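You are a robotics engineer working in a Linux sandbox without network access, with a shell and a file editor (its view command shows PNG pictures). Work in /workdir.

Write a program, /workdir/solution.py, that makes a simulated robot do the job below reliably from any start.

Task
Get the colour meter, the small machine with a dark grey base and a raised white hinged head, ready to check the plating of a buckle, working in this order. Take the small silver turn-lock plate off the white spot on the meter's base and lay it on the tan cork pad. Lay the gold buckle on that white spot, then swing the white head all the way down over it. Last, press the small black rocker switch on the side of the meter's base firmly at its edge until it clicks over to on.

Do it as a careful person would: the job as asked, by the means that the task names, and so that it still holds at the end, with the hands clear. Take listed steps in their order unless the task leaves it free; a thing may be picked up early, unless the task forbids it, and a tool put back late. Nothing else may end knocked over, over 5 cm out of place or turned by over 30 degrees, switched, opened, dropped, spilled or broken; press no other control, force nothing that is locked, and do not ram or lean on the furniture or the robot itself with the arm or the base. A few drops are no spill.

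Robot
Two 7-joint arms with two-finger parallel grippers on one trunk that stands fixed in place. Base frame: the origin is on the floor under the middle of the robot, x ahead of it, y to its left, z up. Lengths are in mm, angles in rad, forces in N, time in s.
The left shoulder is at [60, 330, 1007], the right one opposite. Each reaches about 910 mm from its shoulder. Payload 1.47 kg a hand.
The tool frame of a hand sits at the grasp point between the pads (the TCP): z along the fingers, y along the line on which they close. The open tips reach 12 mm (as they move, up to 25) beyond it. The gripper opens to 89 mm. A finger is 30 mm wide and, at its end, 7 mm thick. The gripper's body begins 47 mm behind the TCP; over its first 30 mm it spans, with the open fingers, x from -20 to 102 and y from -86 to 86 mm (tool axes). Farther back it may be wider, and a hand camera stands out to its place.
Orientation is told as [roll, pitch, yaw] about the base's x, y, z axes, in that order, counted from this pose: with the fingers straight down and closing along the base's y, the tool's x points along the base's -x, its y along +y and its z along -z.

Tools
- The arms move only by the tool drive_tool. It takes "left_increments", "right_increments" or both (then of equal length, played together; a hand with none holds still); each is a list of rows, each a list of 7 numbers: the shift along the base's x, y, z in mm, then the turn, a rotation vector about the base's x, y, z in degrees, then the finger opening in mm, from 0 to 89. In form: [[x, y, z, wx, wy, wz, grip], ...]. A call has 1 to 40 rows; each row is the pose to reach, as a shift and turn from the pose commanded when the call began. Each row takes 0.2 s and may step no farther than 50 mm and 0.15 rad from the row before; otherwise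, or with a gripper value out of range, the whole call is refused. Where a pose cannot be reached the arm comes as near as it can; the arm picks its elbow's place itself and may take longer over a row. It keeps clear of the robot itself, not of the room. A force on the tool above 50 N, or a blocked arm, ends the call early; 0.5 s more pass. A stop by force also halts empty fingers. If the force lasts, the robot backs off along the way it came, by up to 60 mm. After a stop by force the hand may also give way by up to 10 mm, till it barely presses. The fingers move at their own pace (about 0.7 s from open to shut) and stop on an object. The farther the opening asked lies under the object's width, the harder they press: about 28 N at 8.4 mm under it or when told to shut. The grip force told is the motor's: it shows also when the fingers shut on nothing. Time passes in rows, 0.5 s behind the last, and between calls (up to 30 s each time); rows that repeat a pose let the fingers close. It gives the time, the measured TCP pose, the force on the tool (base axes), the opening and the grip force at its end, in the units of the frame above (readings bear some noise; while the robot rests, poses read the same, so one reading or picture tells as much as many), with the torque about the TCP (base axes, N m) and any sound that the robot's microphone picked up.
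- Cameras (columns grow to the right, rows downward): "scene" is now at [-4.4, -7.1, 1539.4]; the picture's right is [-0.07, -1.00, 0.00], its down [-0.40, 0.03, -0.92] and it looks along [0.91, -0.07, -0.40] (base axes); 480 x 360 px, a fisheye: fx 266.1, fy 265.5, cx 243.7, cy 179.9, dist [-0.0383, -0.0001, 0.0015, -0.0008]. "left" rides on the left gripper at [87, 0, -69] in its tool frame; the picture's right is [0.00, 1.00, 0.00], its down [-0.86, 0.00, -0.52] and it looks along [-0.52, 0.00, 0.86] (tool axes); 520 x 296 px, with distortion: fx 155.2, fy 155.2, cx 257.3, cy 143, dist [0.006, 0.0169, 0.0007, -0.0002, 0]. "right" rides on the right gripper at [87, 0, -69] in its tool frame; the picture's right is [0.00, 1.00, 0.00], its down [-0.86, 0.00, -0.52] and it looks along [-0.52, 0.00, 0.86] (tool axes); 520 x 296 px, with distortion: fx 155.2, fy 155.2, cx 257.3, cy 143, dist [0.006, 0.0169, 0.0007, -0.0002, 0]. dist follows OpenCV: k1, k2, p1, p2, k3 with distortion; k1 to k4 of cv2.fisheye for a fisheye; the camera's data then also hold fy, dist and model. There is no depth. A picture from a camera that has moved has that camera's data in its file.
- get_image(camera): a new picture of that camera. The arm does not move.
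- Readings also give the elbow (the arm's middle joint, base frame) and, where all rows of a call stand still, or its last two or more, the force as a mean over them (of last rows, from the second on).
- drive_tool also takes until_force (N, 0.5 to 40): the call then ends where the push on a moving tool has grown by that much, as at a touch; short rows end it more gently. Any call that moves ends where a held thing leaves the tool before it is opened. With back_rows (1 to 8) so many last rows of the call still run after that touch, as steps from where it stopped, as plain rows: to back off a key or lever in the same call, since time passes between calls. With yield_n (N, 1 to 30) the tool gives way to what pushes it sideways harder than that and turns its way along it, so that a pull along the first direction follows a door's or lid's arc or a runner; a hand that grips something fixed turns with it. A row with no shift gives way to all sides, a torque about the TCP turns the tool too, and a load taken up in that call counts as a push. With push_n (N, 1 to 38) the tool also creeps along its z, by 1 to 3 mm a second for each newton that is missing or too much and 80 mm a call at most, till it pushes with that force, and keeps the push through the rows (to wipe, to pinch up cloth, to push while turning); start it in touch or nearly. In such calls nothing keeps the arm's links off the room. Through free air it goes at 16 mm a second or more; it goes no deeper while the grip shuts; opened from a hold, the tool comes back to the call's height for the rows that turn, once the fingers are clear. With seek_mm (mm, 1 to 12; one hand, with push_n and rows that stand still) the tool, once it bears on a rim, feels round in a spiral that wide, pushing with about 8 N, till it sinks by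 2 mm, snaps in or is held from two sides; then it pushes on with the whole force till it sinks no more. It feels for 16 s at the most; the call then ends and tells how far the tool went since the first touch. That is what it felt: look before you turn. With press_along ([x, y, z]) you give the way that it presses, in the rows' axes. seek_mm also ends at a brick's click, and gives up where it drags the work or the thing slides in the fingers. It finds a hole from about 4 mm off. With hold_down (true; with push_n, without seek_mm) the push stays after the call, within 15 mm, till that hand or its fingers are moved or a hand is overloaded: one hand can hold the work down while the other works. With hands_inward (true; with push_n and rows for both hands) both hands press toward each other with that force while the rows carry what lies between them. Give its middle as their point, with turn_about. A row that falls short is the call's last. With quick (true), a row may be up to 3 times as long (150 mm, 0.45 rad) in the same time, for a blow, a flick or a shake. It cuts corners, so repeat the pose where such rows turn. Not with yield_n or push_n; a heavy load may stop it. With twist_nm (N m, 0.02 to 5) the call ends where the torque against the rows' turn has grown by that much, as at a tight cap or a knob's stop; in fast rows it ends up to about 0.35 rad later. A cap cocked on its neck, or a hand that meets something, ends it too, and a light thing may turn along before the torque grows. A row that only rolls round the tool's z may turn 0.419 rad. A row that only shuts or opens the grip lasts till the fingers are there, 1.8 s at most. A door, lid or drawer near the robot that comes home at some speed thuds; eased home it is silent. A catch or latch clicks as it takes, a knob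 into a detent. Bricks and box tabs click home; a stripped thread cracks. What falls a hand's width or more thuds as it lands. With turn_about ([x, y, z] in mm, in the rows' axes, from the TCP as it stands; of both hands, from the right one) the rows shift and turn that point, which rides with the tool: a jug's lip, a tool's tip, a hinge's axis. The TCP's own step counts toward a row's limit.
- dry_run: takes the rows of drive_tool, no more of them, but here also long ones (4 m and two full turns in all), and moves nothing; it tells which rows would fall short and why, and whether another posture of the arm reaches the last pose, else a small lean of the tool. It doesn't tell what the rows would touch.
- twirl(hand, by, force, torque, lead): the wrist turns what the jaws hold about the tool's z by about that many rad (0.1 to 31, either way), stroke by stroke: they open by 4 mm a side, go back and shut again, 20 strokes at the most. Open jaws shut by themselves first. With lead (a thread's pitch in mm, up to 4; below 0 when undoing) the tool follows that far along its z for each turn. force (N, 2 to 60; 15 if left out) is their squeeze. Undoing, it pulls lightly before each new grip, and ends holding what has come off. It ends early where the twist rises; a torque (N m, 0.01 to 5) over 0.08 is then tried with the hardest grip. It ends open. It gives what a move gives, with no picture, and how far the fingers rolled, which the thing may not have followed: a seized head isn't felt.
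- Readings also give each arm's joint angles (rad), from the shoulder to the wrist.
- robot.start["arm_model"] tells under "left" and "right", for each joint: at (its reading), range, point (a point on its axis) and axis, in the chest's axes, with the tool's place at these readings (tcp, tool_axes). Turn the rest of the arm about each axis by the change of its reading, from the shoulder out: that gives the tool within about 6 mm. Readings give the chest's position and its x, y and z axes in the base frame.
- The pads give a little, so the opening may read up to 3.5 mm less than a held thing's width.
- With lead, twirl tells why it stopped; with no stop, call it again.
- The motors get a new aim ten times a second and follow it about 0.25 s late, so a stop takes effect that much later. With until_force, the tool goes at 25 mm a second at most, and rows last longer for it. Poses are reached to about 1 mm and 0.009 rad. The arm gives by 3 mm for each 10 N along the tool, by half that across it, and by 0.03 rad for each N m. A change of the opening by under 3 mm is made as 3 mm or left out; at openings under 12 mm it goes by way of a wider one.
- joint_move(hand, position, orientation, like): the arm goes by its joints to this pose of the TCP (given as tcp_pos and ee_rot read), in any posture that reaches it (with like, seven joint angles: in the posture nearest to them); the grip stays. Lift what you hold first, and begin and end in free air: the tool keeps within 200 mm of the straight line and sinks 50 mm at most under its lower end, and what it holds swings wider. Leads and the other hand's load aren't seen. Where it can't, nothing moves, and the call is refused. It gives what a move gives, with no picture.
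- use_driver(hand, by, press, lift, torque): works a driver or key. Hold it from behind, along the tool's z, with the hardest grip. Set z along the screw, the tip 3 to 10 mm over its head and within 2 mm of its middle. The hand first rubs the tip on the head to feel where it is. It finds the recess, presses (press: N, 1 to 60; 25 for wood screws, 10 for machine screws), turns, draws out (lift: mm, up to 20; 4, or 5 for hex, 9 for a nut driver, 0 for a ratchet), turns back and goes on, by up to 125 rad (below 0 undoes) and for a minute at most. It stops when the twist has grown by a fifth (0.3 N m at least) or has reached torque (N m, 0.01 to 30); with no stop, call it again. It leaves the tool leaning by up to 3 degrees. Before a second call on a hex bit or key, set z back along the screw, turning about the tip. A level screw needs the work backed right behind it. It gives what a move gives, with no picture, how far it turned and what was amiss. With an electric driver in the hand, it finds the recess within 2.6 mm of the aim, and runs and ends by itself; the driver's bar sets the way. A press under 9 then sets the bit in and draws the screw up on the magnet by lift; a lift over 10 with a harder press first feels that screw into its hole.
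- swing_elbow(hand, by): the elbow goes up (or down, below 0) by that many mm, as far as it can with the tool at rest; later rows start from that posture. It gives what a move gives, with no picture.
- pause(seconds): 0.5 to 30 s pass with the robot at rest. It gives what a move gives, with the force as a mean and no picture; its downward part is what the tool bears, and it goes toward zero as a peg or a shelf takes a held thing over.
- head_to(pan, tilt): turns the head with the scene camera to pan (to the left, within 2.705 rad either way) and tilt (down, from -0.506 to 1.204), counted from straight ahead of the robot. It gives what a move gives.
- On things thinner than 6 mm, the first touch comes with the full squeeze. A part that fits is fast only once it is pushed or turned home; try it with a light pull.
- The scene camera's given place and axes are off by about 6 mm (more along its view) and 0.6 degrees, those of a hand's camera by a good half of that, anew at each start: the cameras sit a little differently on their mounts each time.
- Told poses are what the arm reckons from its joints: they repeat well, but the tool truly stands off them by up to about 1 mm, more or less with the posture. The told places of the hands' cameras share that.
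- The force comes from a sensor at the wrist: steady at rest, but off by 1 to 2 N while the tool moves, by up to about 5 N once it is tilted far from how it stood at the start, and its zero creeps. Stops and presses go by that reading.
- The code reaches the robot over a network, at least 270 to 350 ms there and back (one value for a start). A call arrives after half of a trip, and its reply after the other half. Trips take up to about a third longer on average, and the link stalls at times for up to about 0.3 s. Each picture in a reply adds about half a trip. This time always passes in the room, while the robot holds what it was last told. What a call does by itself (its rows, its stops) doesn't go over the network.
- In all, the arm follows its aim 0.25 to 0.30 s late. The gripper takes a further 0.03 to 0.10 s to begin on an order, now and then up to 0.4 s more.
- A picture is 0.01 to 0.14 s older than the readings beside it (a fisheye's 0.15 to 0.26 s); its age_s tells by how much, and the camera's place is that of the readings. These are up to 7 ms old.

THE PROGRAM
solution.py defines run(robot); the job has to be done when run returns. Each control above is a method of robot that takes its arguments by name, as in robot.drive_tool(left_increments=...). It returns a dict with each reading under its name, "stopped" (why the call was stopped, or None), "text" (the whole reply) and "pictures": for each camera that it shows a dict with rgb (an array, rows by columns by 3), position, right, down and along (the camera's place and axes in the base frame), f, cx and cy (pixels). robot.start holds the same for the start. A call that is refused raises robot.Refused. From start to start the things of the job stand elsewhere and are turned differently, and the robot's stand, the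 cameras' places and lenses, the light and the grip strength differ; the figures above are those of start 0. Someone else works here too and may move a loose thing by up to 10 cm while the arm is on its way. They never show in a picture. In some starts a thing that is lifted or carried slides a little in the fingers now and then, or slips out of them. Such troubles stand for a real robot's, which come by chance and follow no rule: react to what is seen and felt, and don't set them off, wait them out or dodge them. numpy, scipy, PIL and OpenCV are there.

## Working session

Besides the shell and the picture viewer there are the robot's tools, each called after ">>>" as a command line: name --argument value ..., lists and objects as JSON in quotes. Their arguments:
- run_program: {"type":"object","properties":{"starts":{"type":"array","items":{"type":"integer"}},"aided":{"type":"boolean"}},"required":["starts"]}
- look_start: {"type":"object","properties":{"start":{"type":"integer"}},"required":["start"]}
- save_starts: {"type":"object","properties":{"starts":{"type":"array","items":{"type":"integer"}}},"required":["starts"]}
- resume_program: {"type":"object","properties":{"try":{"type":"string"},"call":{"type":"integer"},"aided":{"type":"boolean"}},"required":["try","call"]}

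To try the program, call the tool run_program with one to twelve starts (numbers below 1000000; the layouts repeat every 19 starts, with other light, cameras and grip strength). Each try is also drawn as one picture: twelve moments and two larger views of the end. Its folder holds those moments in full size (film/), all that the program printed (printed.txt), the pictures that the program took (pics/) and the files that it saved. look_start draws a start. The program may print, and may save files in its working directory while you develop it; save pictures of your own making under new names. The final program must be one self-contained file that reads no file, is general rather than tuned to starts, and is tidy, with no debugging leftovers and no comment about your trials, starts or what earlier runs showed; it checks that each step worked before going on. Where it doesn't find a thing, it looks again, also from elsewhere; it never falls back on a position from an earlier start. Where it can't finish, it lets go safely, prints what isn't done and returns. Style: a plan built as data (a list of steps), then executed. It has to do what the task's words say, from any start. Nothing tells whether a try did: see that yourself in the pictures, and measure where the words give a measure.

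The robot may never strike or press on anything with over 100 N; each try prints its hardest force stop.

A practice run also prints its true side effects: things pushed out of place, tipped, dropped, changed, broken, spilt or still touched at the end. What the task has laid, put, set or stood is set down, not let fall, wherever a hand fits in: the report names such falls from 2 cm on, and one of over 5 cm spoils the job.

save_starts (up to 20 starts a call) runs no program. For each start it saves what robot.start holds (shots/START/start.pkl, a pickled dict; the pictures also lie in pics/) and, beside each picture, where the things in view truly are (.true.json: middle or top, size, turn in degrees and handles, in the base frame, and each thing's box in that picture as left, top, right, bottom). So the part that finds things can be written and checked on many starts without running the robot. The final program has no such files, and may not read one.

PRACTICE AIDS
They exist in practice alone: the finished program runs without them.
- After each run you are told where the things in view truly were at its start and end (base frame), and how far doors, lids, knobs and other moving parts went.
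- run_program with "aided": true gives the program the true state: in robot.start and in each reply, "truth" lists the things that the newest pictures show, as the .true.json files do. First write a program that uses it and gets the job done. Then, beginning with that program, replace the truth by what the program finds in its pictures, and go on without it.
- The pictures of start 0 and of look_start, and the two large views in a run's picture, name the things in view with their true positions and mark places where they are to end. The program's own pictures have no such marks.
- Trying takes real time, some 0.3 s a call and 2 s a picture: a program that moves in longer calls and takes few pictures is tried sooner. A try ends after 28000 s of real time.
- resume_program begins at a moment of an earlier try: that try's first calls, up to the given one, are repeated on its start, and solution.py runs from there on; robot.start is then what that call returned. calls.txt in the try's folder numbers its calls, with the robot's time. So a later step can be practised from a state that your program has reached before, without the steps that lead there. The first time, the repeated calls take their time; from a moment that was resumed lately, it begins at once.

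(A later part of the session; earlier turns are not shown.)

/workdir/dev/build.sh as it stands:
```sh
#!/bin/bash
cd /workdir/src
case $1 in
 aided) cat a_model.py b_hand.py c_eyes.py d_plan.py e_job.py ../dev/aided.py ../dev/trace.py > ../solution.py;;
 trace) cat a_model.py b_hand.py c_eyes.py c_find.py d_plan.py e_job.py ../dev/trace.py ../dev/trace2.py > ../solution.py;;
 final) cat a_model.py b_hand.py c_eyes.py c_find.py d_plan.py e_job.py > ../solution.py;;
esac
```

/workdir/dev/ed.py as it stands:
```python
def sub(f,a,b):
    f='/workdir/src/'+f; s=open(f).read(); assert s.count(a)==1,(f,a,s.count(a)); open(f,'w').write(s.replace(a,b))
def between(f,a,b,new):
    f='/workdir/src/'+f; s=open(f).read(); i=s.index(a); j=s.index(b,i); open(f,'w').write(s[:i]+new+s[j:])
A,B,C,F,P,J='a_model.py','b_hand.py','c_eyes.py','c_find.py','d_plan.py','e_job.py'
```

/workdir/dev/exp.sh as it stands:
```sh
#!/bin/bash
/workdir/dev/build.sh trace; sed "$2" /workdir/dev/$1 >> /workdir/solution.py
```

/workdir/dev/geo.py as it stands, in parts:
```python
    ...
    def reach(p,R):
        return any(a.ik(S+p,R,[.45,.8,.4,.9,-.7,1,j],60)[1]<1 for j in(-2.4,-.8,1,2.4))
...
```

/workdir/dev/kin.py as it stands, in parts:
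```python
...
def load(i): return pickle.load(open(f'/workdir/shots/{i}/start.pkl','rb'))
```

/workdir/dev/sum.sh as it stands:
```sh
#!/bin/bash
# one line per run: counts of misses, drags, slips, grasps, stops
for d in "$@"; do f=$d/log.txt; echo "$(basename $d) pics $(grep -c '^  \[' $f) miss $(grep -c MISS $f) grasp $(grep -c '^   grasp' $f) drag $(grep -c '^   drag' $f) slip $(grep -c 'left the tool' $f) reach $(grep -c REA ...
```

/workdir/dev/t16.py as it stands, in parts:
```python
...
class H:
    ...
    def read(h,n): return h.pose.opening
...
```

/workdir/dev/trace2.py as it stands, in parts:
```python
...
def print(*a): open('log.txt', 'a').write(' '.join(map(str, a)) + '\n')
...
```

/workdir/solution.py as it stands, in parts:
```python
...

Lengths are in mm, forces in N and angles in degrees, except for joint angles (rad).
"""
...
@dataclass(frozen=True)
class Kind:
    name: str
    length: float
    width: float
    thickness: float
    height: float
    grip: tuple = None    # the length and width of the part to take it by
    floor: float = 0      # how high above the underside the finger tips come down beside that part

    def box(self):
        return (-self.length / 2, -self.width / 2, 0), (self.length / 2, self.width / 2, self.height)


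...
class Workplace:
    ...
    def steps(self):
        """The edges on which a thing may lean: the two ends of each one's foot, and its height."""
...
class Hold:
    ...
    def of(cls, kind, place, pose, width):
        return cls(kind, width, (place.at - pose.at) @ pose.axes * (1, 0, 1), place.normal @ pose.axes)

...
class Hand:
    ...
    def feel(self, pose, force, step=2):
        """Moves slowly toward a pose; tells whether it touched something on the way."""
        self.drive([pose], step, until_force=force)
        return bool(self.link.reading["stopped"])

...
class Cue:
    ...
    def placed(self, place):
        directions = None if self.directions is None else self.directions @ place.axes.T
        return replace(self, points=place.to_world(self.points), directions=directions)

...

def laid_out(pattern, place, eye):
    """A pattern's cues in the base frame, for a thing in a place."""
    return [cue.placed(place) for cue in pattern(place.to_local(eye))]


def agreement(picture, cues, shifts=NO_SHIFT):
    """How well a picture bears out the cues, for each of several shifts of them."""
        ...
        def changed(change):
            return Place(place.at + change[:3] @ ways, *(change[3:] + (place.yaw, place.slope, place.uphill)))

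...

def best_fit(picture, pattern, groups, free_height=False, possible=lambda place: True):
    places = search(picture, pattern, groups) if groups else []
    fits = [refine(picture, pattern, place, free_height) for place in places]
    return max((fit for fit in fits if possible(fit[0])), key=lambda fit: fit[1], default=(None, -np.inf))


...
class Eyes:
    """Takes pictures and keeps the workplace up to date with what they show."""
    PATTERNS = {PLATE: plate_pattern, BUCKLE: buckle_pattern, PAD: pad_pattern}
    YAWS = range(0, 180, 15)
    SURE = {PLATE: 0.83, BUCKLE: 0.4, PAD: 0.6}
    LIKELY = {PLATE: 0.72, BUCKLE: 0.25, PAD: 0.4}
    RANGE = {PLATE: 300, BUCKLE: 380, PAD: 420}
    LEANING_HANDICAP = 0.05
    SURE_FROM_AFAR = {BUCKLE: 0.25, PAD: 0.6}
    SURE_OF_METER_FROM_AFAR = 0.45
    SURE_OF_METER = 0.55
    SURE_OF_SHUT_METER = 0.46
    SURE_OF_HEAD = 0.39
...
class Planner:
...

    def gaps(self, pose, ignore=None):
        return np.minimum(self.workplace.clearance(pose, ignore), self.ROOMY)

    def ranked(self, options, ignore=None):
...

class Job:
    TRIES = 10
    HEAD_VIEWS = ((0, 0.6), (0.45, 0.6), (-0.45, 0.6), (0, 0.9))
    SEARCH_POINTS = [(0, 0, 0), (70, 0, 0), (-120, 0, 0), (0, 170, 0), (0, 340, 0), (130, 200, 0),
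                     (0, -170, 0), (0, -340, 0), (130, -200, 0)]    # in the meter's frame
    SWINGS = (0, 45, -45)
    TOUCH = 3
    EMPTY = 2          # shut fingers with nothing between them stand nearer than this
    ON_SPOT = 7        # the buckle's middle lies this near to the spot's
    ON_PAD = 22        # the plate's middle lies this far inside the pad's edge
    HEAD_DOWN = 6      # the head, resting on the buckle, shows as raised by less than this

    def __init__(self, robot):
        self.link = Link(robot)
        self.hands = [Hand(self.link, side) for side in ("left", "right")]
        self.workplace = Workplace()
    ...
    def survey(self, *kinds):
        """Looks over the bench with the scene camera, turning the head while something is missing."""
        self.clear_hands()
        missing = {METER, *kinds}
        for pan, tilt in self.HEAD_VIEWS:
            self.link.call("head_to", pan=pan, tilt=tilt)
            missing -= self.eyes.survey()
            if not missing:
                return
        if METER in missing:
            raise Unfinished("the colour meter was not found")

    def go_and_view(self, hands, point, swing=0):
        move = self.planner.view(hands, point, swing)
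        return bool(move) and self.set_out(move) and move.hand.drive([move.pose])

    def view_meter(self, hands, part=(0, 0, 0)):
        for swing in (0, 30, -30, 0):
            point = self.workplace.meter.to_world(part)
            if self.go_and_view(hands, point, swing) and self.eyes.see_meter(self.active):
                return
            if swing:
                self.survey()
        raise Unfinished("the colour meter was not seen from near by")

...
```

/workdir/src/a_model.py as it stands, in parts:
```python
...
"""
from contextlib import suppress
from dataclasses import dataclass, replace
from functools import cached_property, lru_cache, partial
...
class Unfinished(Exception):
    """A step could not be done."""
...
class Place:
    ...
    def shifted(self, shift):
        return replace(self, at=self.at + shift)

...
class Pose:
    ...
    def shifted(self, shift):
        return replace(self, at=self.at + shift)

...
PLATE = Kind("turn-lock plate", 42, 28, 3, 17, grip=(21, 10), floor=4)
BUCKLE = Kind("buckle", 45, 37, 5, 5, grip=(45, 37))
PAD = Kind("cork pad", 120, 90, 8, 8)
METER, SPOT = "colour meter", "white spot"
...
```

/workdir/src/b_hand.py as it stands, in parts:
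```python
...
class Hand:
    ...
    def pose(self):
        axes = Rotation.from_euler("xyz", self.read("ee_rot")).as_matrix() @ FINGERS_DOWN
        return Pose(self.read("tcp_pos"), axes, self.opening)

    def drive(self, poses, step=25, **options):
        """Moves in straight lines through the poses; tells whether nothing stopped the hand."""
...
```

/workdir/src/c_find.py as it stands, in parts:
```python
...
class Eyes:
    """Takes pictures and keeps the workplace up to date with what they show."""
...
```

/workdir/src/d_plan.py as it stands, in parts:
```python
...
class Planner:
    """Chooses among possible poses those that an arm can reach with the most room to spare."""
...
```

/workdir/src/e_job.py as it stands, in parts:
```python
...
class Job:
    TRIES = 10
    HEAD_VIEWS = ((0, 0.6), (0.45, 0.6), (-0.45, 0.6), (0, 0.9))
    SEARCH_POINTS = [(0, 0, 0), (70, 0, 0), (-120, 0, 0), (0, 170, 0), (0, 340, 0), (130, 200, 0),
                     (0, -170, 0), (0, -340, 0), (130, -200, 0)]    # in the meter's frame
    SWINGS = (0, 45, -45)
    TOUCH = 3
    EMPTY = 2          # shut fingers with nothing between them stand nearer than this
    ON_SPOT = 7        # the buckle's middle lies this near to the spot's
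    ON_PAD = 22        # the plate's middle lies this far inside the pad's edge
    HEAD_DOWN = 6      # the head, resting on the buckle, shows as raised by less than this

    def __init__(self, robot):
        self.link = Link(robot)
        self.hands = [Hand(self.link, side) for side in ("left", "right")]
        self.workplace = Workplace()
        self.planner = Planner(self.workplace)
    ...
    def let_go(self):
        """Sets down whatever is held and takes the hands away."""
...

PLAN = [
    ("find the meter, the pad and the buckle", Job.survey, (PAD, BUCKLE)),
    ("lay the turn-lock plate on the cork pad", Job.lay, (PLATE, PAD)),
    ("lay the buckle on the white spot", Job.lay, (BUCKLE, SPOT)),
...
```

>>> run_program --starts '[104,105,106,107,108,109,110,111,112,113,114,115]'

```text
start 104: the program ran to its end; ended at 190 s after 73 calls; force stops 0; side effects: none; picture: runs/035_start104/film.png
truly, at the start (base frame, mm): turn-lock plate middle [735.0, 50.0, 1033.0], turned -90.0 degrees; cork pad middle [719.0, -233.0, 1004.0], turned 13.0 degrees; buckle middle [687.0, 468.0, 1002.0], turned -42.0 degrees; colour meter stage top [735.0, 50.0, 1025.0], turned -180.0 degrees; colour meter head middle [801.0, 50.0, 1148.0], turned to 64.5 degrees (shut 0.0, open 65.0)
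truly, at the end (base frame, mm): turn-lock plate middle [722.0, -232.0, 1016.0], turned -90.0 degrees; cork pad middle [719.0, -233.0, 1004.0], turned 13.0 degrees; buckle middle [733.0, 50.0, 1027.0], turned -90.0 degrees; colour meter head middle [762.0, 50.0, 1077.0], turned to 1.9 degrees (shut 0.0, open 65.0); colour meter switch middle [780.0, -26.0, 1013.0], turned to 7.0 degrees (shut -7.0, open 7.0)
truly, parts that move: colour meter head turns from 0 (shut) to 65 (open) degrees: 64.5 at the start, 1.9 to 64.5 on the way, 1.9 at the end; colour meter switch turns from -7 (shut) to 7 (open) degrees: -7 at the start, -7 to 7 on the way, 7 at the end; counting scale pan slides from -2 (shut) to 12 (open) mm: 0.5 at the start, 0.5 to 0.5 on the way, 0.5 at the end; counting scale tare key slides from 0 (shut) to 2 (open) mm: -0 at the start, -0 to -0 on the way, -0 at the end; sample key slides from 0 (shut) to 2 (open) mm: -0 at the start, -0 to -0 on the way, -0 at the end

start 105: the program ran to its end; ended at 237 s after 94 calls; force stops 0; side effects: none; picture: runs/035_start105/film.png
truly, at the start (base frame, mm): turn-lock plate middle [635.0, 50.0, 1033.0], turned -90.0 degrees; cork pad middle [697.0, -169.0, 1004.0], turned 16.0 degrees; buckle middle [622.0, 302.0, 1002.0], turned -19.0 degrees; colour meter stage top [635.0, 50.0, 1025.0], turned 180.0 degrees; colour meter head middle [701.0, 50.0, 1148.0], turned to 64.5 degrees (shut 0.0, open 65.0)
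truly, at the end (base frame, mm): turn-lock plate middle [700.0, -173.0, 1016.0], turned -88.0 degrees; cork pad middle [697.0, -169.0, 1004.0], turned 16.0 degrees; buckle middle [630.0, 49.0, 1027.0], turned -39.0 degrees; colour meter stage top [635.0, 50.0, 1025.0], turned 180.0 degrees; colour meter head middle [662.0, 50.0, 1077.0], turned to 2.0 degrees (shut 0.0, open 65.0); colour meter switch middle [680.0, -26.0, 1013.0], turned to 7.0 degrees (shut -7.0, open 7.0)
truly, parts that move: colour meter head turns from 0 (shut) to 65 (open) degrees: 64.5 at the start, 2 to 64.5 on the way, 2 at the end; counting scale tare key slides from 0 (shut) to 2 (open) mm: -0 at the start, -0 to -0 on the way, -0 at the end; sample key slides from 0 (shut) to 2 (open) mm: -0 at the start, -0 to -0 on the way, -0 at the end; colour meter switch turns from -7 (shut) to 7 (open) degrees: -7 at the start, -7 to 7 on the way, 7 at the end; counting scale pan slides from -2 (shut) to 12 (open) mm: 0.5 at the start, 0.5 to 0.5 on the way, 0.5 at the end

start 106: the program ran to its end; ended at 222 s after 83 calls; force stops 0; side effects: none; picture: runs/035_start106/film.png
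truly, at the start (base frame, mm): turn-lock plate middle [685.0, 50.0, 1033.0], turned -90.0 degrees; cork pad middle [676.0, -293.0, 1004.0], turned -166.0 degrees; buckle middle [701.0, 217.0, 1002.0], turned -70.0 degrees; colour meter stage top [685.0, 50.0, 1025.0], turned 180.0 degrees; colour meter head middle [751.0, 50.0, 1148.0], turned to 64.5 degrees (shut 0.0, open 65.0)
truly, at the end (base frame, mm): turn-lock plate middle [676.0, -294.0, 1016.0], turned -98.0 degrees; cork pad middle [676.0, -293.0, 1004.0], turned -166.0 degrees; buckle middle [681.0, 50.0, 1027.0], turned -30.0 degrees; colour meter stage top [685.0, 50.0, 1025.0], turned -180.0 degrees; colour meter head middle [712.0, 50.0, 1077.0], turned to 2.0 degrees (shut 0.0, open 65.0); colour meter switch middle [730.0, -26.0, 1013.0], turned to 7.0 degrees (shut -7.0, open 7.0)
truly, parts that move: colour meter head turns from 0 (shut) to 65 (open) degrees: 64.5 at the start, 2 to 64.5 on the way, 2 at the end; sample key slides from 0 (shut) to 2 (open) mm: -0 at the start, -0 to -0 on the way, -0 at the end; colour meter switch turns from -7 (shut) to 7 (open) degrees: -7 at the start, -7 to 7 on the way, 7 at the end; counting scale tare key slides from 0 (shut) to 2 (open) mm: -0 at the start, -0 to -0 on the way, -0 at the end

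start 107: the program ran to its end; ended at 173 s after 69 calls; force stops 0; side effects: none; picture: runs/035_start107/film.png
truly, at the start (base frame, mm): turn-lock plate middle [685.0, 0.0, 1033.0], turned -90.0 degrees; cork pad middle [790.0, -159.0, 1004.0], turned -92.0 degrees; buckle middle [575.0, 315.0, 1002.0], turned -19.0 degrees; colour meter stage top [685.0, 0.0, 1025.0], turned 180.0 degrees; colour meter head middle [751.0, 0.0, 1148.0], turned to 64.5 degrees (shut 0.0, open 65.0)
truly, at the end (base frame, mm): turn-lock plate middle [787.0, -160.0, 1016.0], turned -90.0 degrees; cork pad middle [790.0, -159.0, 1004.0], turned -92.0 degrees; buckle middle [682.0, -1.0, 1027.0], turned -40.0 degrees; colour meter stage top [685.0, 0.0, 1025.0], turned -180.0 degrees; colour meter head middle [712.0, 0.0, 1077.0], turned to 2.0 degrees (shut 0.0, open 65.0); colour meter switch middle [730.0, -76.0, 1013.0], turned to 7.0 degrees (shut -7.0, open 7.0)
truly, parts that move: colour meter head turns from 0 (shut) to 65 (open) degrees: 64.5 at the start, 2 to 64.5 on the way, 2 at the end; counting scale tare key slides from 0 (shut) to 2 (open) mm: -0 at the start, -0 to -0 on the way, -0 at the end; sample key slides from 0 (shut) to 2 (open) mm: -0 at the start, -0 to -0 on the way, -0 at the end; colour meter switch turns from -7 (shut) to 7 (open) degrees: -7 at the start, -7 to 7 on the way, 7 at the end; counting scale pan slides from -2 (shut) to 12 (open) mm: 0.5 at the start, 0.5 to 0.5 on the way, 0.5 at the end

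start 108: the program ran to its end; ended at 176 s after 69 calls; force stops 0; side effects: none; picture: runs/035_start108/film.png
truly, at the start (base frame, mm): turn-lock plate middle [635.0, 50.0, 1033.0], turned -90.0 degrees; cork pad middle [703.0, -264.0, 1004.0], turned -143.0 degrees; buckle middle [734.0, 379.0, 1002.0], turned 139.0 degrees; colour meter stage top [635.0, 50.0, 1025.0], turned -180.0 degrees; colour meter head middle [701.0, 50.0, 1148.0], turned to 64.5 degrees (shut 0.0, open 65.0)
truly, at the end (base frame, mm): turn-lock plate middle [704.0, -266.0, 1016.0], turned -91.0 degrees; cork pad middle [703.0, -264.0, 1004.0], turned -143.0 degrees; buckle middle [634.0, 50.0, 1027.0], turned 84.0 degrees; colour meter stage top [635.0, 50.0, 1025.0], turned -180.0 degrees; colour meter head middle [662.0, 50.0, 1077.0], turned to 1.9 degrees (shut 0.0, open 65.0); colour meter switch middle [680.0, -26.0, 1013.0], turned to 7.0 degrees (shut -7.0, open 7.0)
truly, parts that move: colour meter head turns from 0 (shut) to 65 (open) degrees: 64.5 at the start, 1.9 to 64.5 on the way, 1.9 at the end; counting scale tare key slides from 0 (shut) to 2 (open) mm: -0 at the start, -0 to -0 on the way, -0 at the end; sample key slides from 0 (shut) to 2 (open) mm: -0 at the start, -0 to -0 on the way, -0 at the end; colour meter switch turns from -7 (shut) to 7 (open) degrees: -7 at the start, -7 to 7 on the way, 7 at the end; counting scale pan slides from -2 (shut) to 12 (open) mm: 0.5 at the start, 0.5 to 0.5 on the way, 0.5 at the end

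start 109: the program ran to its end; ended at 183 s after 69 calls; force stops 0; side effects: none; picture: runs/035_start109/film.png
truly, at the start (base frame, mm): turn-lock plate middle [685.0, 100.0, 1033.0], turned -90.0 degrees; cork pad middle [716.0, -202.0, 1004.0], turned 6.0 degrees; buckle middle [565.0, 587.0, 1002.0], turned -78.0 degrees; colour meter stage top [685.0, 100.0, 1025.0], turned -180.0 degrees; colour meter head middle [751.0, 100.0, 1148.0], turned to 64.5 degrees (shut 0.0, open 65.0); colour meter switch middle [730.0, 24.0, 1012.0], turned to -7.0 degrees (shut -7.0, open 7.0)
truly, at the end (base frame, mm): turn-lock plate middle [714.0, -204.0, 1016.0], turned -92.0 degrees; cork pad middle [716.0, -202.0, 1004.0], turned 6.0 degrees; buckle middle [684.0, 98.0, 1027.0], turned -130.0 degrees; colour meter stage top [685.0, 100.0, 1025.0], turned -180.0 degrees; colour meter head middle [712.0, 100.0, 1077.0], turned to 1.9 degrees (shut 0.0, open 65.0); colour meter switch middle [730.0, 24.0, 1013.0], turned to 7.0 degrees (shut -7.0, open 7.0)
truly, parts that move: colour meter head turns from 0 (shut) to 65 (open) degrees: 64.5 at the start, 1.9 to 64.5 on the way, 1.9 at the end; colour meter switch turns from -7 (shut) to 7 (open) degrees: -7 at the start, -7 to 7 on the way, 7 at the end; sample key slides from 0 (shut) to 2 (open) mm: -0 at the start, -0 to -0 on the way, -0 at the end; counting scale pan slides from -2 (shut) to 12 (open) mm: 0.5 at the start, 0.5 to 0.5 on the way, 0.5 at the end; counting scale tare key slides from 0 (shut) to 2 (open) mm: -0 at the start, -0 to -0 on the way, -0 at the end

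start 110: the program ran to its end; ended at 154 s after 67 calls; force stops 0; side effects: none; picture: runs/035_start110/film.png
truly, at the start (base frame, mm): turn-lock plate middle [635.0, 50.0, 1033.0], turned -90.0 degrees; cork pad middle [744.0, -117.0, 1004.0], turned 40.0 degrees; buckle middle [517.0, 238.0, 1002.0], turned 22.0 degrees; colour meter stage top [635.0, 50.0, 1025.0], turned 180.0 degrees; colour meter head middle [701.0, 50.0, 1148.0], turned to 64.5 degrees (shut 0.0, open 65.0)
truly, at the end (base frame, mm): turn-lock plate middle [742.0, -117.0, 1016.0], turned -91.0 degrees; cork pad middle [744.0, -117.0, 1004.0], turned 40.0 degrees; buckle middle [634.0, 50.0, 1027.0], turned 0.0 degrees; colour meter stage top [635.0, 50.0, 1025.0], turned -180.0 degrees; colour meter head middle [662.0, 50.0, 1077.0], turned to 2.0 degrees (shut 0.0, open 65.0)
truly, parts that move: colour meter head turns from 0 (shut) to 65 (open) degrees: 64.5 at the start, 2 to 64.5 on the way, 2 at the end; counting scale tare key slides from 0 (shut) to 2 (open) mm: -0 at the start, -0 to -0 on the way, -0 at the end; sample key slides from 0 (shut) to 2 (open) mm: -0 at the start, -0 to -0 on the way, -0 at the end; colour meter switch turns from -7 (shut) to 7 (open) degrees: -7 at the start, -7 to 7 on the way, 7 at the end

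start 111: the program ran to its end; ended at 195 s after 80 calls; force stops 0; side effects: none; picture: runs/035_start111/film.png
truly, at the start (base frame, mm): turn-lock plate middle [635.0, 50.0, 1033.0], turned -90.0 degrees; cork pad middle [781.0, -260.0, 1004.0], turned 146.0 degrees; buckle middle [698.0, 224.0, 1002.0], turned 19.0 degrees; colour meter stage top [635.0, 50.0, 1025.0], turned 180.0 degrees; colour meter head middle [701.0, 50.0, 1148.0], turned to 64.5 degrees (shut 0.0, open 65.0)
truly, at the end (base frame, mm): turn-lock plate middle [778.0, -260.0, 1016.0], turned -88.0 degrees; cork pad middle [781.0, -260.0, 1004.0], turned 146.0 degrees; buckle middle [632.0, 51.0, 1027.0], turned -1.0 degrees; colour meter stage top [635.0, 51.0, 1025.0], turned 180.0 degrees; colour meter head middle [662.0, 51.0, 1077.0], turned to 2.0 degrees (shut 0.0, open 65.0); colour meter switch middle [680.0, -25.0, 1013.0], turned to 7.0 degrees (shut -7.0, open 7.0)
truly, parts that move: colour meter head turns from 0 (shut) to 65 (open) degrees: 64.5 at the start, 2 to 64.5 on the way, 2 at the end; counting scale tare key slides from 0 (shut) to 2 (open) mm: -0 at the start, -0 to -0 on the way, -0 at the end; sample key slides from 0 (shut) to 2 (open) mm: -0 at the start, -0 to -0 on the way, -0 at the end; colour meter switch turns from -7 (shut) to 7 (open) degrees: -7 at the start, -7 to 7 on the way, 7 at the end

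start 112: the program ran to its end; ended at 184 s after 71 calls; force stops 0; side effects: none; picture: runs/035_start112/film.png
truly, at the start (base frame, mm): turn-lock plate middle [685.0, 0.0, 1033.0], turned -90.0 degrees; cork pad middle [823.0, -252.0, 1004.0], turned 91.0 degrees; buckle middle [668.0, 346.0, 1002.0], turned -35.0 degrees; colour meter stage top [685.0, 0.0, 1025.0], turned 180.0 degrees; colour meter head middle [751.0, 0.0, 1148.0], turned to 64.5 degrees (shut 0.0, open 65.0)
truly, at the end (base frame, mm): turn-lock plate middle [828.0, -259.0, 1016.0], turned -93.0 degrees; cork pad middle [823.0, -252.0, 1004.0], turned 91.0 degrees; buckle middle [682.0, -1.0, 1027.0], turned -35.0 degrees; colour meter stage top [685.0, 0.0, 1025.0], turned -180.0 degrees; colour meter head middle [712.0, 0.0, 1077.0], turned to 2.0 degrees (shut 0.0, open 65.0); colour meter switch middle [730.0, -76.0, 1013.0], turned to 7.0 degrees (shut -7.0, open 7.0)
truly, parts that move: colour meter head turns from 0 (shut) to 65 (open) degrees: 64.5 at the start, 2 to 64.5 on the way, 2 at the end; counting scale tare key slides from 0 (shut) to 2 (open) mm: -0 at the start, -0 to -0 on the way, -0 at the end; sample key slides from 0 (shut) to 2 (open) mm: -0 at the start, -0 to -0 on the way, -0 at the end; colour meter switch turns from -7 (shut) to 7 (open) degrees: -7 at the start, -7 to 7 on the way, 7 at the end; counting scale pan slides from -2 (shut) to 12 (open) mm: 0.5 at the start, 0.5 to 0.5 on the way, 0.5 at the end

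start 113: the program ran to its end; ended at 177 s after 69 calls; force stops 0; side effects: none; picture: runs/035_start113/film.png
truly, at the start (base frame, mm): turn-lock plate middle [685.0, 50.0, 1033.0], turned -90.0 degrees; cork pad middle [735.0, -176.0, 1004.0], turned 19.0 degrees; buckle middle [659.0, 464.0, 1002.0], turned 36.0 degrees; colour meter stage top [685.0, 50.0, 1025.0], turned 180.0 degrees; colour meter head middle [751.0, 50.0, 1148.0], turned to 64.5 degrees (shut 0.0, open 65.0)
truly, at the end (base frame, mm): turn-lock plate middle [735.0, -176.0, 1016.0], turned -90.0 degrees; cork pad middle [735.0, -176.0, 1004.0], turned 19.0 degrees; buckle middle [684.0, 50.0, 1027.0], turned 0.0 degrees; colour meter stage top [685.0, 51.0, 1025.0], turned -180.0 degrees; colour meter head middle [712.0, 51.0, 1077.0], turned to 2.0 degrees (shut 0.0, open 65.0); colour meter switch middle [730.0, -25.0, 1013.0], turned to 7.0 degrees (shut -7.0, open 7.0)
truly, parts that move: colour meter head turns from 0 (shut) to 65 (open) degrees: 64.5 at the start, 2 to 64.5 on the way, 2 at the end; counting scale tare key slides from 0 (shut) to 2 (open) mm: -0 at the start, -0 to -0 on the way, -0 at the end; sample key slides from 0 (shut) to 2 (open) mm: -0 at the start, -0 to -0 on the way, -0 at the end; colour meter switch turns from -7 (shut) to 7 (open) degrees: -7 at the start, -7 to 7 on the way, 7 at the end; counting scale pan slides from -2 (shut) to 12 (open) mm: 0.5 at the start, 0.5 to 0.5 on the way, 0.5 at the end

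start 114: the program ran to its end; ended at 188 s after 69 calls; force stops 0; side effects: none; picture: runs/035_start114/film.png
truly, at the start (base frame, mm): turn-lock plate middle [735.0, 50.0, 1033.0], turned -90.0 degrees; cork pad middle [872.0, -211.0, 1004.0], turned 59.0 degrees; buckle middle [657.0, 418.0, 1002.0], turned -70.0 degrees; colour meter stage top [735.0, 50.0, 1025.0], turned 180.0 degrees; colour meter head middle [801.0, 50.0, 1148.0], turned to 64.5 degrees (shut 0.0, open 65.0)
truly, at the end (base frame, mm): cork pad middle [872.0, -211.0, 1004.0], turned 59.0 degrees; buckle middle [734.0, 50.0, 1027.0], turned -89.0 degrees; colour meter head middle [762.0, 51.0, 1077.0], turned to 1.9 degrees (shut 0.0, open 65.0); colour meter switch middle [780.0, -25.0, 1013.0], turned to 7.0 degrees (shut -7.0, open 7.0)
truly, parts that move: colour meter head turns from 0 (shut) to 65 (open) degrees: 64.5 at the start, 1.9 to 64.5 on the way, 1.9 at the end; counting scale tare key slides from 0 (shut) to 2 (open) mm: -0 at the start, -0 to -0 on the way, -0 at the end; sample key slides from 0 (shut) to 2 (open) mm: -0 at the start, -0 to -0 on the way, -0 at the end; colour meter switch turns from -7 (shut) to 7 (open) degrees: -7 at the start, -7 to 7 on the way, 7 at the end; counting scale pan slides from -2 (shut) to 12 (open) mm: 0.5 at the start, 0.5 to 0.5 on the way, 0.5 at the end

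start 115: the program ran to its end; ended at 178 s after 73 calls; force stops 0; side effects: none; picture: runs/035_start115/film.png
truly, at the start (base frame, mm): turn-lock plate middle [585.0, -50.0, 1033.0], turned -90.0 degrees; cork pad middle [520.0, -382.0, 1004.0], turned 103.0 degrees; buckle middle [683.0, 333.0, 1002.0], turned 75.0 degrees; colour meter stage top [585.0, -50.0, 1025.0], turned 180.0 degrees; colour meter head middle [651.0, -50.0, 1148.0], turned to 64.5 degrees (shut 0.0, open 65.0)
truly, at the end (base frame, mm): turn-lock plate middle [525.0, -381.0, 1016.0], turned -103.0 degrees; cork pad middle [520.0, -382.0, 1004.0], turned 103.0 degrees; buckle middle [585.0, -50.0, 1027.0], turned 0.0 degrees; colour meter head middle [611.0, -50.0, 1077.0], turned to 2.0 degrees (shut 0.0, open 65.0); colour meter switch middle [630.0, -126.0, 1013.0], turned to 7.0 degrees (shut -7.0, open 7.0); order sheet middle [650.0, -630.0, 1000.0], its own corners [[530.0, -767.0, 1000.0], [739.0, -789.0, 1000.0], [770.0, -493.0, 1000.0], [561.0, -471.0, 1000.0]], 100% lying open; counting scale middle [680.0, 570.0, 1040.0], turned -90.0 degrees; counting scale pan middle [708.0, 570.0, 1099.0], slid to 0.5 (shut -2.0, open 12.0)
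truly, parts that move: colour meter head turns from 0 (shut) to 65 (open) degrees: 64.5 at the start, 2 to 64.5 on the way, 2 at the end; sample key slides from 0 (shut) to 2 (open) mm: -0 at the start, -0 to -0 on the way, -0 at the end; counting scale tare key slides from 0 (shut) to 2 (open) mm: -0 at the start, -0 to -0 on the way, -0 at the end; counting scale pan slides from -2 (shut) to 12 (open) mm: 0.5 at the start, 0.5 to 0.5 on the way, 0.5 at the end; colour meter switch turns from -7 (shut) to 7 (open) degrees: -7 at the start, -7 to 7 on the way, 7 at the end
```

```bash
cd /workdir; dev/sum.sh runs/035*
```

```text
035_start104 pics 23 miss 3 grasp 2 drag 0 slip 0 reach 0 tilt 0 done 6 
035_start105 pics 31 miss 3 grasp 5 drag 1 slip 1 reach 0 tilt 0 done 6 
035_start106 pics 26 miss 5 grasp 4 drag 0 slip 0 reach 0 tilt 0 done 6 
035_start107 pics 21 miss 1 grasp 2 drag 0 slip 0 reach 0 tilt 0 done 6 
035_start108 pics 21 miss 1 grasp 2 drag 0 slip 0 reach 0 tilt 0 done 6 
035_start109 pics 21 miss 1 grasp 2 drag 0 slip 0 reach 0 tilt 0 done 6 
035_start110 pics 22 miss 2 grasp 2 drag 0 slip 0 reach 0 tilt 0 done 6 
035_start111 pics 26 miss 2 grasp 5 drag 2 slip 0 reach 0 tilt 0 done 6 
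035_start112 pics 22 miss 1 grasp 3 drag 0 slip 0 reach 0 tilt 0 done 6 
035_start113 pics 21 miss 1 grasp 2 drag 0 slip 0 reach 0 tilt 0 done 6 
035_start114 pics 21 miss 1 grasp 2 drag 0 slip 0 reach 0 tilt 0 done 6 
035_start115 pics 23 miss 3 grasp 2 drag 0 slip 0 reach 0 tilt 0 done 6 
```

```bash
cd /workdir/dev; grep -B1 "Done: lay the turn" ../runs/035_start114/log.txt | head -1; grep -h -B1 "Done: lay the buckle" ../runs/03[345]*/log.txt | grep -o 'at \[[^]]*\]' | tr -d 'at[]' | awk '{printf "%.1f ", sqrt(($1+2.5)^2+$2^2)}'; echo; cat > /tmp/e3.py <<'E'
import sys; sys.path.insert(0,'/workdir/dev')
from ed import *
s=open('/workdir/src/'+J).read(); i=s.index('\n\nPLAN = [')
open('/workdir/src/'+J,'w').write(s[:i]+'''
    def carry_out(self, step):
        """Does a step, from the beginning once more if it fails; tells whether it is done."""
        refused = self.link.robot.Refused
        for _ in range(2):
            try:
                step.action(self, *step.arguments)
                return True
            except (Unfinished, refused) as trouble:
                print(f"Could not {step.description}: {trouble}.")
                with suppress(refused):
                    self.let_go()
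        return False


@dataclass(frozen=True)
class Step:
    """A part of the job; its action checks the outcome and raises Unfinished if that is not right."""
    description: str
    action: Callable
    arguments: tuple = ()


PLAN = [
    Step("look over the bench", Job.survey, (PAD, BUCKLE)),
    Step("lay the turn-lock plate on the cork pad", Job.lay, (PLATE, PAD)),
    Step("lay the buckle on the white spot", Job.lay, (BUCKLE, SPOT)),
    Step("swing the head down over the buckle", Job.lower_head),
    Step("press the rocker switch on", Job.switch_on),
    Step("take the hands clear", Job.clear_hands),
]


def run(robot):
    job = Job(robot)
    for index, step in enumerate(PLAN):
        if not job.carry_out(step):
            print("Not done: " + "; ".join(left.description for left in PLAN[index:]) + ".")
            return
        print(f"Done: {step.description}.")
''')
sub(A,"from contextlib import suppress\n","from collections.abc import Callable\nfrom contextlib import suppress\n")
sub(J,"ON_SPOT = 7 ","ON_SPOT = 6 ")
E
python3 /tmp/e3.py; cat > faults.py <<'E'

_once = set()
def _first(key):
    new = key not in _once; _once.add(key); return new
_carry = Job.carry
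def _c(self, hand, goal):
    if _first(goal):
        hand.drive([hand.pose.shifted(8 * Z - 12 * X)]); raise Unfinished('injected in carry')
    return _carry(self, hand, goal)
Job.carry = _c
_arc = Planner.head_arc
_lead = Job.lead_down
def _l(self, hand, axes):
    if _first('lead'):    # let go of the handle half way down
        self.planner.head_arc = lambda ax, an: _arc(self.planner, ax, np.maximum(an, HALF)); _lead(self, hand, axes); del self.planner.head_arc
    else: _lead(self, hand, axes)
Job.lead_down = _l
_rp = Planner.rocker_press
Planner.rocker_press = lambda self, hands: None if _first('rocker') else _rp(self, hands)
_sh = Eyes.see_head
E
./exp.sh faults.py 's/HALF/35/'; sed -i 's/grep Stopped/grep -E "Could not|Stopped"/' sum.sh
```

```text
  [8] t=48.1 right  plate: 1.01 at [ 115 -283  -17] 90 (1.6s)
3.0 1.5 0.5 1.8 1.1 1.8 1.8 0.5 2.1 2.1 1.1 1.8 1.8 1.5 1.1 1.8 2.5 1.1 1.5 3.6 1.8 1.5 2.7 3.2 1.5 1.1 0.5 1.8 1.5 1.5 
```

>>> run_program --starts '[116,117]'

```text
start 116: the program ran to its end; ended at 267 s after 115 calls; force stops 0; side effects: none; picture: runs/036_start116/film.png
truly, at the start (base frame, mm): turn-lock plate middle [635.0, 50.0, 1033.0], turned -90.0 degrees; cork pad middle [723.0, -112.0, 1004.0], turned 105.0 degrees; buckle middle [533.0, 200.0, 1002.0], turned -23.0 degrees; colour meter stage top [635.0, 50.0, 1025.0], turned 180.0 degrees; colour meter head middle [701.0, 50.0, 1148.0], turned to 64.5 degrees (shut 0.0, open 65.0)
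truly, at the end (base frame, mm): turn-lock plate middle [723.0, -117.0, 1016.0], turned -90.0 degrees; cork pad middle [723.0, -112.0, 1004.0], turned 105.0 degrees; colour meter stage top [635.0, 50.0, 1025.0], turned -180.0 degrees; colour meter head middle [662.0, 50.0, 1077.0], turned to 2.0 degrees (shut 0.0, open 65.0); colour meter switch middle [680.0, -26.0, 1013.0], turned to 7.0 degrees (shut -7.0, open 7.0)
truly, parts that move: colour meter head turns from 0 (shut) to 65 (open) degrees: 64.5 at the start, 1.9 to 64.5 on the way, 2 at the end; counting scale tare key slides from 0 (shut) to 2 (open) mm: -0 at the start, -0 to -0 on the way, -0 at the end; sample key slides from 0 (shut) to 2 (open) mm: -0 at the start, -0 to -0 on the way, -0 at the end; colour meter switch turns from -7 (shut) to 7 (open) degrees: -7 at the start, -7 to 7 on the way, 7 at the end

start 117: the program ran to its end; ended at 261 s after 117 calls; force stops 0; side effects: none; picture: runs/036_start117/film.png
truly, at the start (base frame, mm): turn-lock plate middle [735.0, 50.0, 1033.0], turned -90.0 degrees; cork pad middle [772.0, -286.0, 1004.0], turned 69.0 degrees; buckle middle [611.0, 164.0, 1002.0], turned -163.0 degrees; colour meter stage top [735.0, 50.0, 1025.0], turned -180.0 degrees; colour meter head middle [801.0, 50.0, 1148.0], turned to 64.5 degrees (shut 0.0, open 65.0)
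truly, at the end (base frame, mm): turn-lock plate middle [774.0, -287.0, 1016.0], turned -89.0 degrees; cork pad middle [772.0, -286.0, 1004.0], turned 69.0 degrees; colour meter head middle [762.0, 50.0, 1077.0], turned to 1.9 degrees (shut 0.0, open 65.0); colour meter switch middle [780.0, -26.0, 1013.0], turned to 7.0 degrees (shut -7.0, open 7.0)
truly, parts that move: colour meter head turns from 0 (shut) to 65 (open) degrees: 64.5 at the start, 1.9 to 64.5 on the way, 1.9 at the end; counting scale tare key slides from 0 (shut) to 2 (open) mm: -0 at the start, -0 to -0 on the way, -0 at the end; sample key slides from 0 (shut) to 2 (open) mm: -0 at the start, -0 to -0 on the way, -0 at the end; colour meter switch turns from -7 (shut) to 7 (open) degrees: -7 at the start, -7 to 7 on the way, 7 at the end
```

```bash
cd /workdir; for d in runs/036*; do grep -E "Done|Could|Not done|head|!!" $d/log.txt | cut -c1-120; echo; done
```

```text
Done: look over the bench.
Could not lay the turn-lock plate on the cork pad: injected in carry.
Done: lay the turn-lock plate on the cork pad.
Could not lay the buckle on the white spot: injected in carry.
Done: lay the buckle on the white spot.
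  [24] t=211.4 head 0.0 true None (0.1s)
Done: swing the head down over the buckle.
Could not press the rocker switch on: the rocker switch is out of reach.
  !! 255.1 drive_tool right stopped in row 17 (right hand): the force on the tool changed by as much as was asked; the c
Done: press the rocker switch on.
Done: take the hands clear.

Done: look over the bench.
Could not lay the turn-lock plate on the cork pad: injected in carry.
Done: lay the turn-lock plate on the cork pad.
Could not lay the buckle on the white spot: injected in carry.
Done: lay the buckle on the white spot.
  [28] t=203.1 head 0.0 true None (0.1s)
Done: swing the head down over the buckle.
Could not press the rocker switch on: the rocker switch is out of reach.
  !! 250.5 drive_tool right stopped in row 17 (right hand): the force on the tool changed by as much as was asked; the c
Done: press the rocker switch on.
Done: take the hands clear.
```

```bash
cd /workdir; python3 - <<'E'
import glob,pickle,cv2,numpy as np
o=[]
for r in ('runs/036_start116','runs/036_start117','runs/035_start110'):
    F=sorted(glob.glob(r+'/*.pkl'))
    im=pickle.load(open(F[-1],'rb'))['pic']['rgb'][::-1,::-1,::-1]
    o.append(cv2.resize(im[20:220,110:410],None,fx=1.4,fy=1.4,interpolation=cv2.INTER_CUBIC))
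cv2.imwrite('pics/z.png',np.hstack(o))
E
for d in runs/036*; do grep -B1 "Done: lay the buckle" $d/log.txt | head -1; grep -A9 -m1 "w=14" $d/trace.txt | sed 's/q=\[[^]]*\]//' | cut -c1-150 | head -6; done
```

```text
  [23] t=179.8 left buckle: 0.82 at [-1 -1  0] 140 (0.7s)
206.4 drive_tool left n=18 uf=12 p=[574.0, 48.9, 1178.9] r=[-0.962, -0.005, 1.583] F=[-0.8, 0.3, -1.5] w=14.3   
208.2 drive_tool left n=4 uf=4 p=[573.9, 48.9, 1178.9] r=[-0.96, 0.004, 1.592] F=[-0.6, 0.8, -0.9] w=13.9   
209.7 drive_tool left n=2 uf= p=[573.7, 47.7, 1178.7] r=[-0.96, 0.003, 1.59] F=[-0.2, -0.3, -0.8] w=40.3   
211.4 drive_tool left n=3 uf= p=[524.9, 47.6, 1213.4] r=[-0.962, 0.004, 1.59] F=[0.2, -0.1, -0.1] w=40.0   
215.8 drive_tool left n=14 uf= p=[380.1, 329.8, 1179.5] r=[-0.004, -0.52, 0.435] F=[0.2, 0.2, -0.4] w=40.0   
217.5 joint_move right n= uf= p=[380.3, -329.6, 1180.4] r=[-0.007, -0.522, -0.434] F=[0.3, 0.9, -0.4] w=36.0   
  [27] t=182.1 left buckle: 1.01 at [-5  1  0] -2 (0.6s)
199.8 drive_tool left n=4 uf=4 p=[674.2, 50.1, 1178.1] r=[-0.958, 0.002, 1.564] F=[-0.4, -0.7, -2.5] w=14.4   
201.5 drive_tool left n=2 uf= p=[674.1, 50.1, 1178.1] r=[-0.958, 0.002, 1.564] F=[-0.6, -0.1, -0.7] w=40.3   
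203.1 drive_tool left n=3 uf= p=[624.8, 50.7, 1213.1] r=[-0.958, 0.002, 1.564] F=[-0.1, -0.1, -0.5] w=40.3   
208.0 drive_tool left n=16 uf= p=[379.6, 329.7, 1180.0] r=[-0.004, -0.52, 0.435] F=[-0.2, -0.2, -0.8] w=40.3   
209.6 joint_move right n= uf= p=[380.8, -329.2, 1179.0] r=[-0.01, -0.522, -0.429] F=[-0.2, -0.1, 0.5] w=36.0   
214.4 drive_tool right n=16 uf= p=[638.5, -31.7, 1127.7] r=[0.014, -0.611, 0.238] F=[-0.9, -0.8, 0.3] w=60.0   
```

View /workdir/pics/z.png

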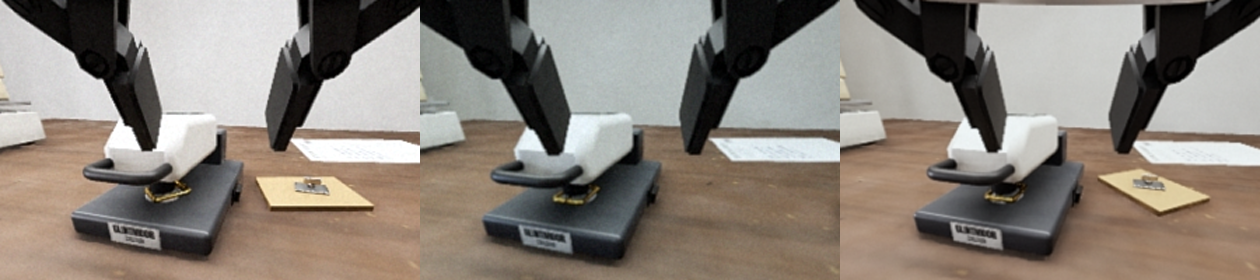

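```bash
cd /workdir; dev/build.sh final; cp -r src src_bak4; wc -l solution.py; awk 'length>120{print FNR": "length}' solution.py; grep -n -i -E "open\(|pickle|truth|debug|trial|start [0-9]|earlier|TODO|print\(" solution.py; python3 - <<'E'
import ast,re,collections
src=open('solution.py').read(); t=ast.parse(src)
names=collections.Counter(re.findall(r'[A-Za-z_]\w*',src))
for n in ast.walk(t):
    if isinstance(n,(ast.FunctionDef,ast.ClassDef)) and names[n.name]<2: print('unused',n.name)
    if isinstance(n,ast.Name) and isinstance(n.ctx,ast.Store) and names[n.id]<2: print('unused',n.id)
    if isinstance(n,ast.alias) and names[n.asname or n.name]<2: print('unused import',n.name)
E
grep -n "^# ---" solution.py; sed -n '/def lay(self/,/def touch_down/p' solution.py
```

```text
1647 solution.py
843:            trial = changed(change)
844:            return agreement(picture, [cue.placed(trial) for cue in cues])[0]
1238:    def way_into_open(self, kind):
1263:        yaw, pull, options = self.workplace.meter.yaw, self.way_into_open(kind), []
1617:                print(f"Could not {step.description}: {trouble}.")
1645:            print("Not done: " + "; ".join(left.description for left in PLAN[index:]) + ".")
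1647:        print(f"Done: {step.description}.")
unused run
24:# ---------------------------------------------------------------- geometry
143:# ---------------------------------------------------------------- the things of the job
198:# ---------------------------------------------------------------- the gripper's shape
255:# ---------------------------------------------------------------- what is known of the bench
334:# ---------------------------------------------------------------- the arms
481:# ---------------------------------------------------------------- pictures
628:# ---------------------------------------------------------------- patterns
862:# ---------------------------------------------------------------- seeing
1055:# ---------------------------------------------------------------- planning moves
1311:# ---------------------------------------------------------------- doing the job
    def lay(self, kind, goal):
        """Lays a thing on the pad or on the spot, taking it up anew till it is seen there."""
        workplace = self.workplace
        hands = self.hands_for(*(workplace.things.get(thing, workplace.meter).at for thing in (kind, goal)))
        self.view_meter(hands)
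        if goal is PAD:
            self.find(PAD, hands)
        for _ in range(self.TRIES):
            self.find(kind, hands)
            if self.lies_on(kind, goal):
                return
            hands = self.hands_for(workplace.things[kind].at, self.targets(goal)[0])
            move = self.hover_over(hands, kind, goal)
            self.planner.misses.append((workplace.things[kind], move.pose))
            if move.stroke is not None:
                self.drag(move, kind)
            elif self.take(move, kind):
                self.planner.misses.clear()
                self.carry(move.hand, goal)
                self.set_down(move.hand)
            self.back_off()
            self.see_goal(goal)
        self.find(kind, hands)
        if not self.lies_on(kind, goal):
            raise Unfinished(f"the {kind.name} could not be laid in its place")

    def hover_over(self, hands, kind, goal):
        """Follows a thing till a hand hovers just short of it; gives the move that the hand is on."""
        for _ in range(self.TRIES):
            move, before = self.planner.reach_for(hands, kind, self.targets(goal)), self.workplace.things[kind]
            if move is None:
                break
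            arrived = self.set_out(move)
            if arrived and before.slope:    # from close above, a leaning thing mirrors the bench and shows poorly
                return move
            if not (arrived and self.eyes.confirm(move.hand, kind)):
                self.back_off()
                self.find(kind, [move.hand])
            elif move := self.planner.corrected(move, kind, before):
                return move
        raise Unfinished(f"no hand could be brought to the {kind.name}")

    def touch_down(self, move, place):
```

```bash
cd /workdir/dev; cat > /tmp/e4.py <<'E'
import sys; sys.path.insert(0,'/workdir/dev')
from ed import *
sub(A,'''Lengths are in mm, forces''','''PLAN, at the end of the file, lists the steps. Job does them with the help of three parts: Workplace holds
where things were last seen, Eyes updates it by fitting the things' shapes to pictures, and Planner chooses
moves that are free and within reach. Tops, stops and the switch are met by feel.

Lengths are in mm, forces''')
sub(F,"""            trial = changed(change)
            return agreement(picture, [cue.placed(trial) for cue in cues])[0]""","""            candidate = changed(change)
            return agreement(picture, [cue.placed(candidate) for cue in cues])[0]""")
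sub(F,"def laid_out(","# ---------------------------------------------------------------- fitting patterns to pictures\n\ndef laid_out(")
sub(F,'''possible=lambda place: True):
''','''possible=lambda place: True):
    """The possible place that fits a pattern best, and its score."""
''')
sub(F,'''    SURE = {PLATE''','''    # The scores from which a fit counts, and the distances up to which a hand's camera shows a thing.
    SURE = {PLATE''')
sub(J,'''class Job:
''','''class Job:
    """The actions that the plan's steps are made of."""
''')
sub(J,"""    TOUCH = 3
""","""    TOUCH = 3          # the force that counts as a touch
""")
sub(J,"HEAD_VIEWS = ((0, 0.6), (0.45, 0.6), (-0.45, 0.6), (0, 0.9))","SCENE_VIEWS = ((0, 0.6), (0.45, 0.6), (-0.45, 0.6), (0, 0.9))    # pan and tilt, in rad")
sub(J,"in self.HEAD_VIEWS","in self.SCENE_VIEWS")
sub(J,"with the scene camera, turning the head while something is missing","with the scene camera, turning it while something is missing")
sub(J,'''    def view_meter(self, hands, part=(0, 0, 0)):
''','''    def view_meter(self, hands, part=(0, 0, 0)):
        """Finds the meter with a hand's camera, if need be from other sides."""
''')
sub(J,'''    def go_and_view(self, hands, point, swing=0):
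''','''    def go_and_view(self, hands, point, swing=0):
        """Brings a hand's camera to where it shows a point; tells whether it got there."""
''')
sub(A,'''class Kind:
''','''class Kind:
    """A loose thing's measures; its height includes any knob."""
''')
sub(P,'''    def gaps(self, pose, ignore=None):
''','''    def gaps(self, pose, ignore=None):
        """The hand's gaps to the known things and to clutter, as far as they matter."""
''')
E
python3 /tmp/e4.py; ./build.sh final; cd ..; awk 'length>120{print FNR": "length}' solution.py; python3 -c "import solution; print([s.description for s in solution.PLAN])"; rm -rf __pycache__; cp solution.py dev/final_v2.py; head -24 solution.py
```

```text
['look over the bench', 'lay the turn-lock plate on the cork pad', 'lay the buckle on the white spot', 'swing the head down over the buckle', 'press the rocker switch on', 'take the hands clear']
"""Gets the colour meter ready to check the plating of a buckle.

PLAN, at the end of the file, lists the steps. Job does them with the help of three parts: Workplace holds
where things were last seen, Eyes updates it by fitting the things' shapes to pictures, and Planner chooses
moves that are free and within reach. Tops, stops and the switch are met by feel.

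Lengths are in mm, forces in N and angles in degrees, except for joint angles (rad).
"""
from collections.abc import Callable
from contextlib import suppress
from dataclasses import dataclass, replace
from functools import cached_property, lru_cache, partial
from itertools import islice, product

import cv2
import numpy as np
from scipy.optimize import minimize
from scipy.spatial.transform import Rotation

X, Y, Z = np.eye(3)
NO_SHIFT = np.zeros((1, 3))


class Unfinished(Exception):
```

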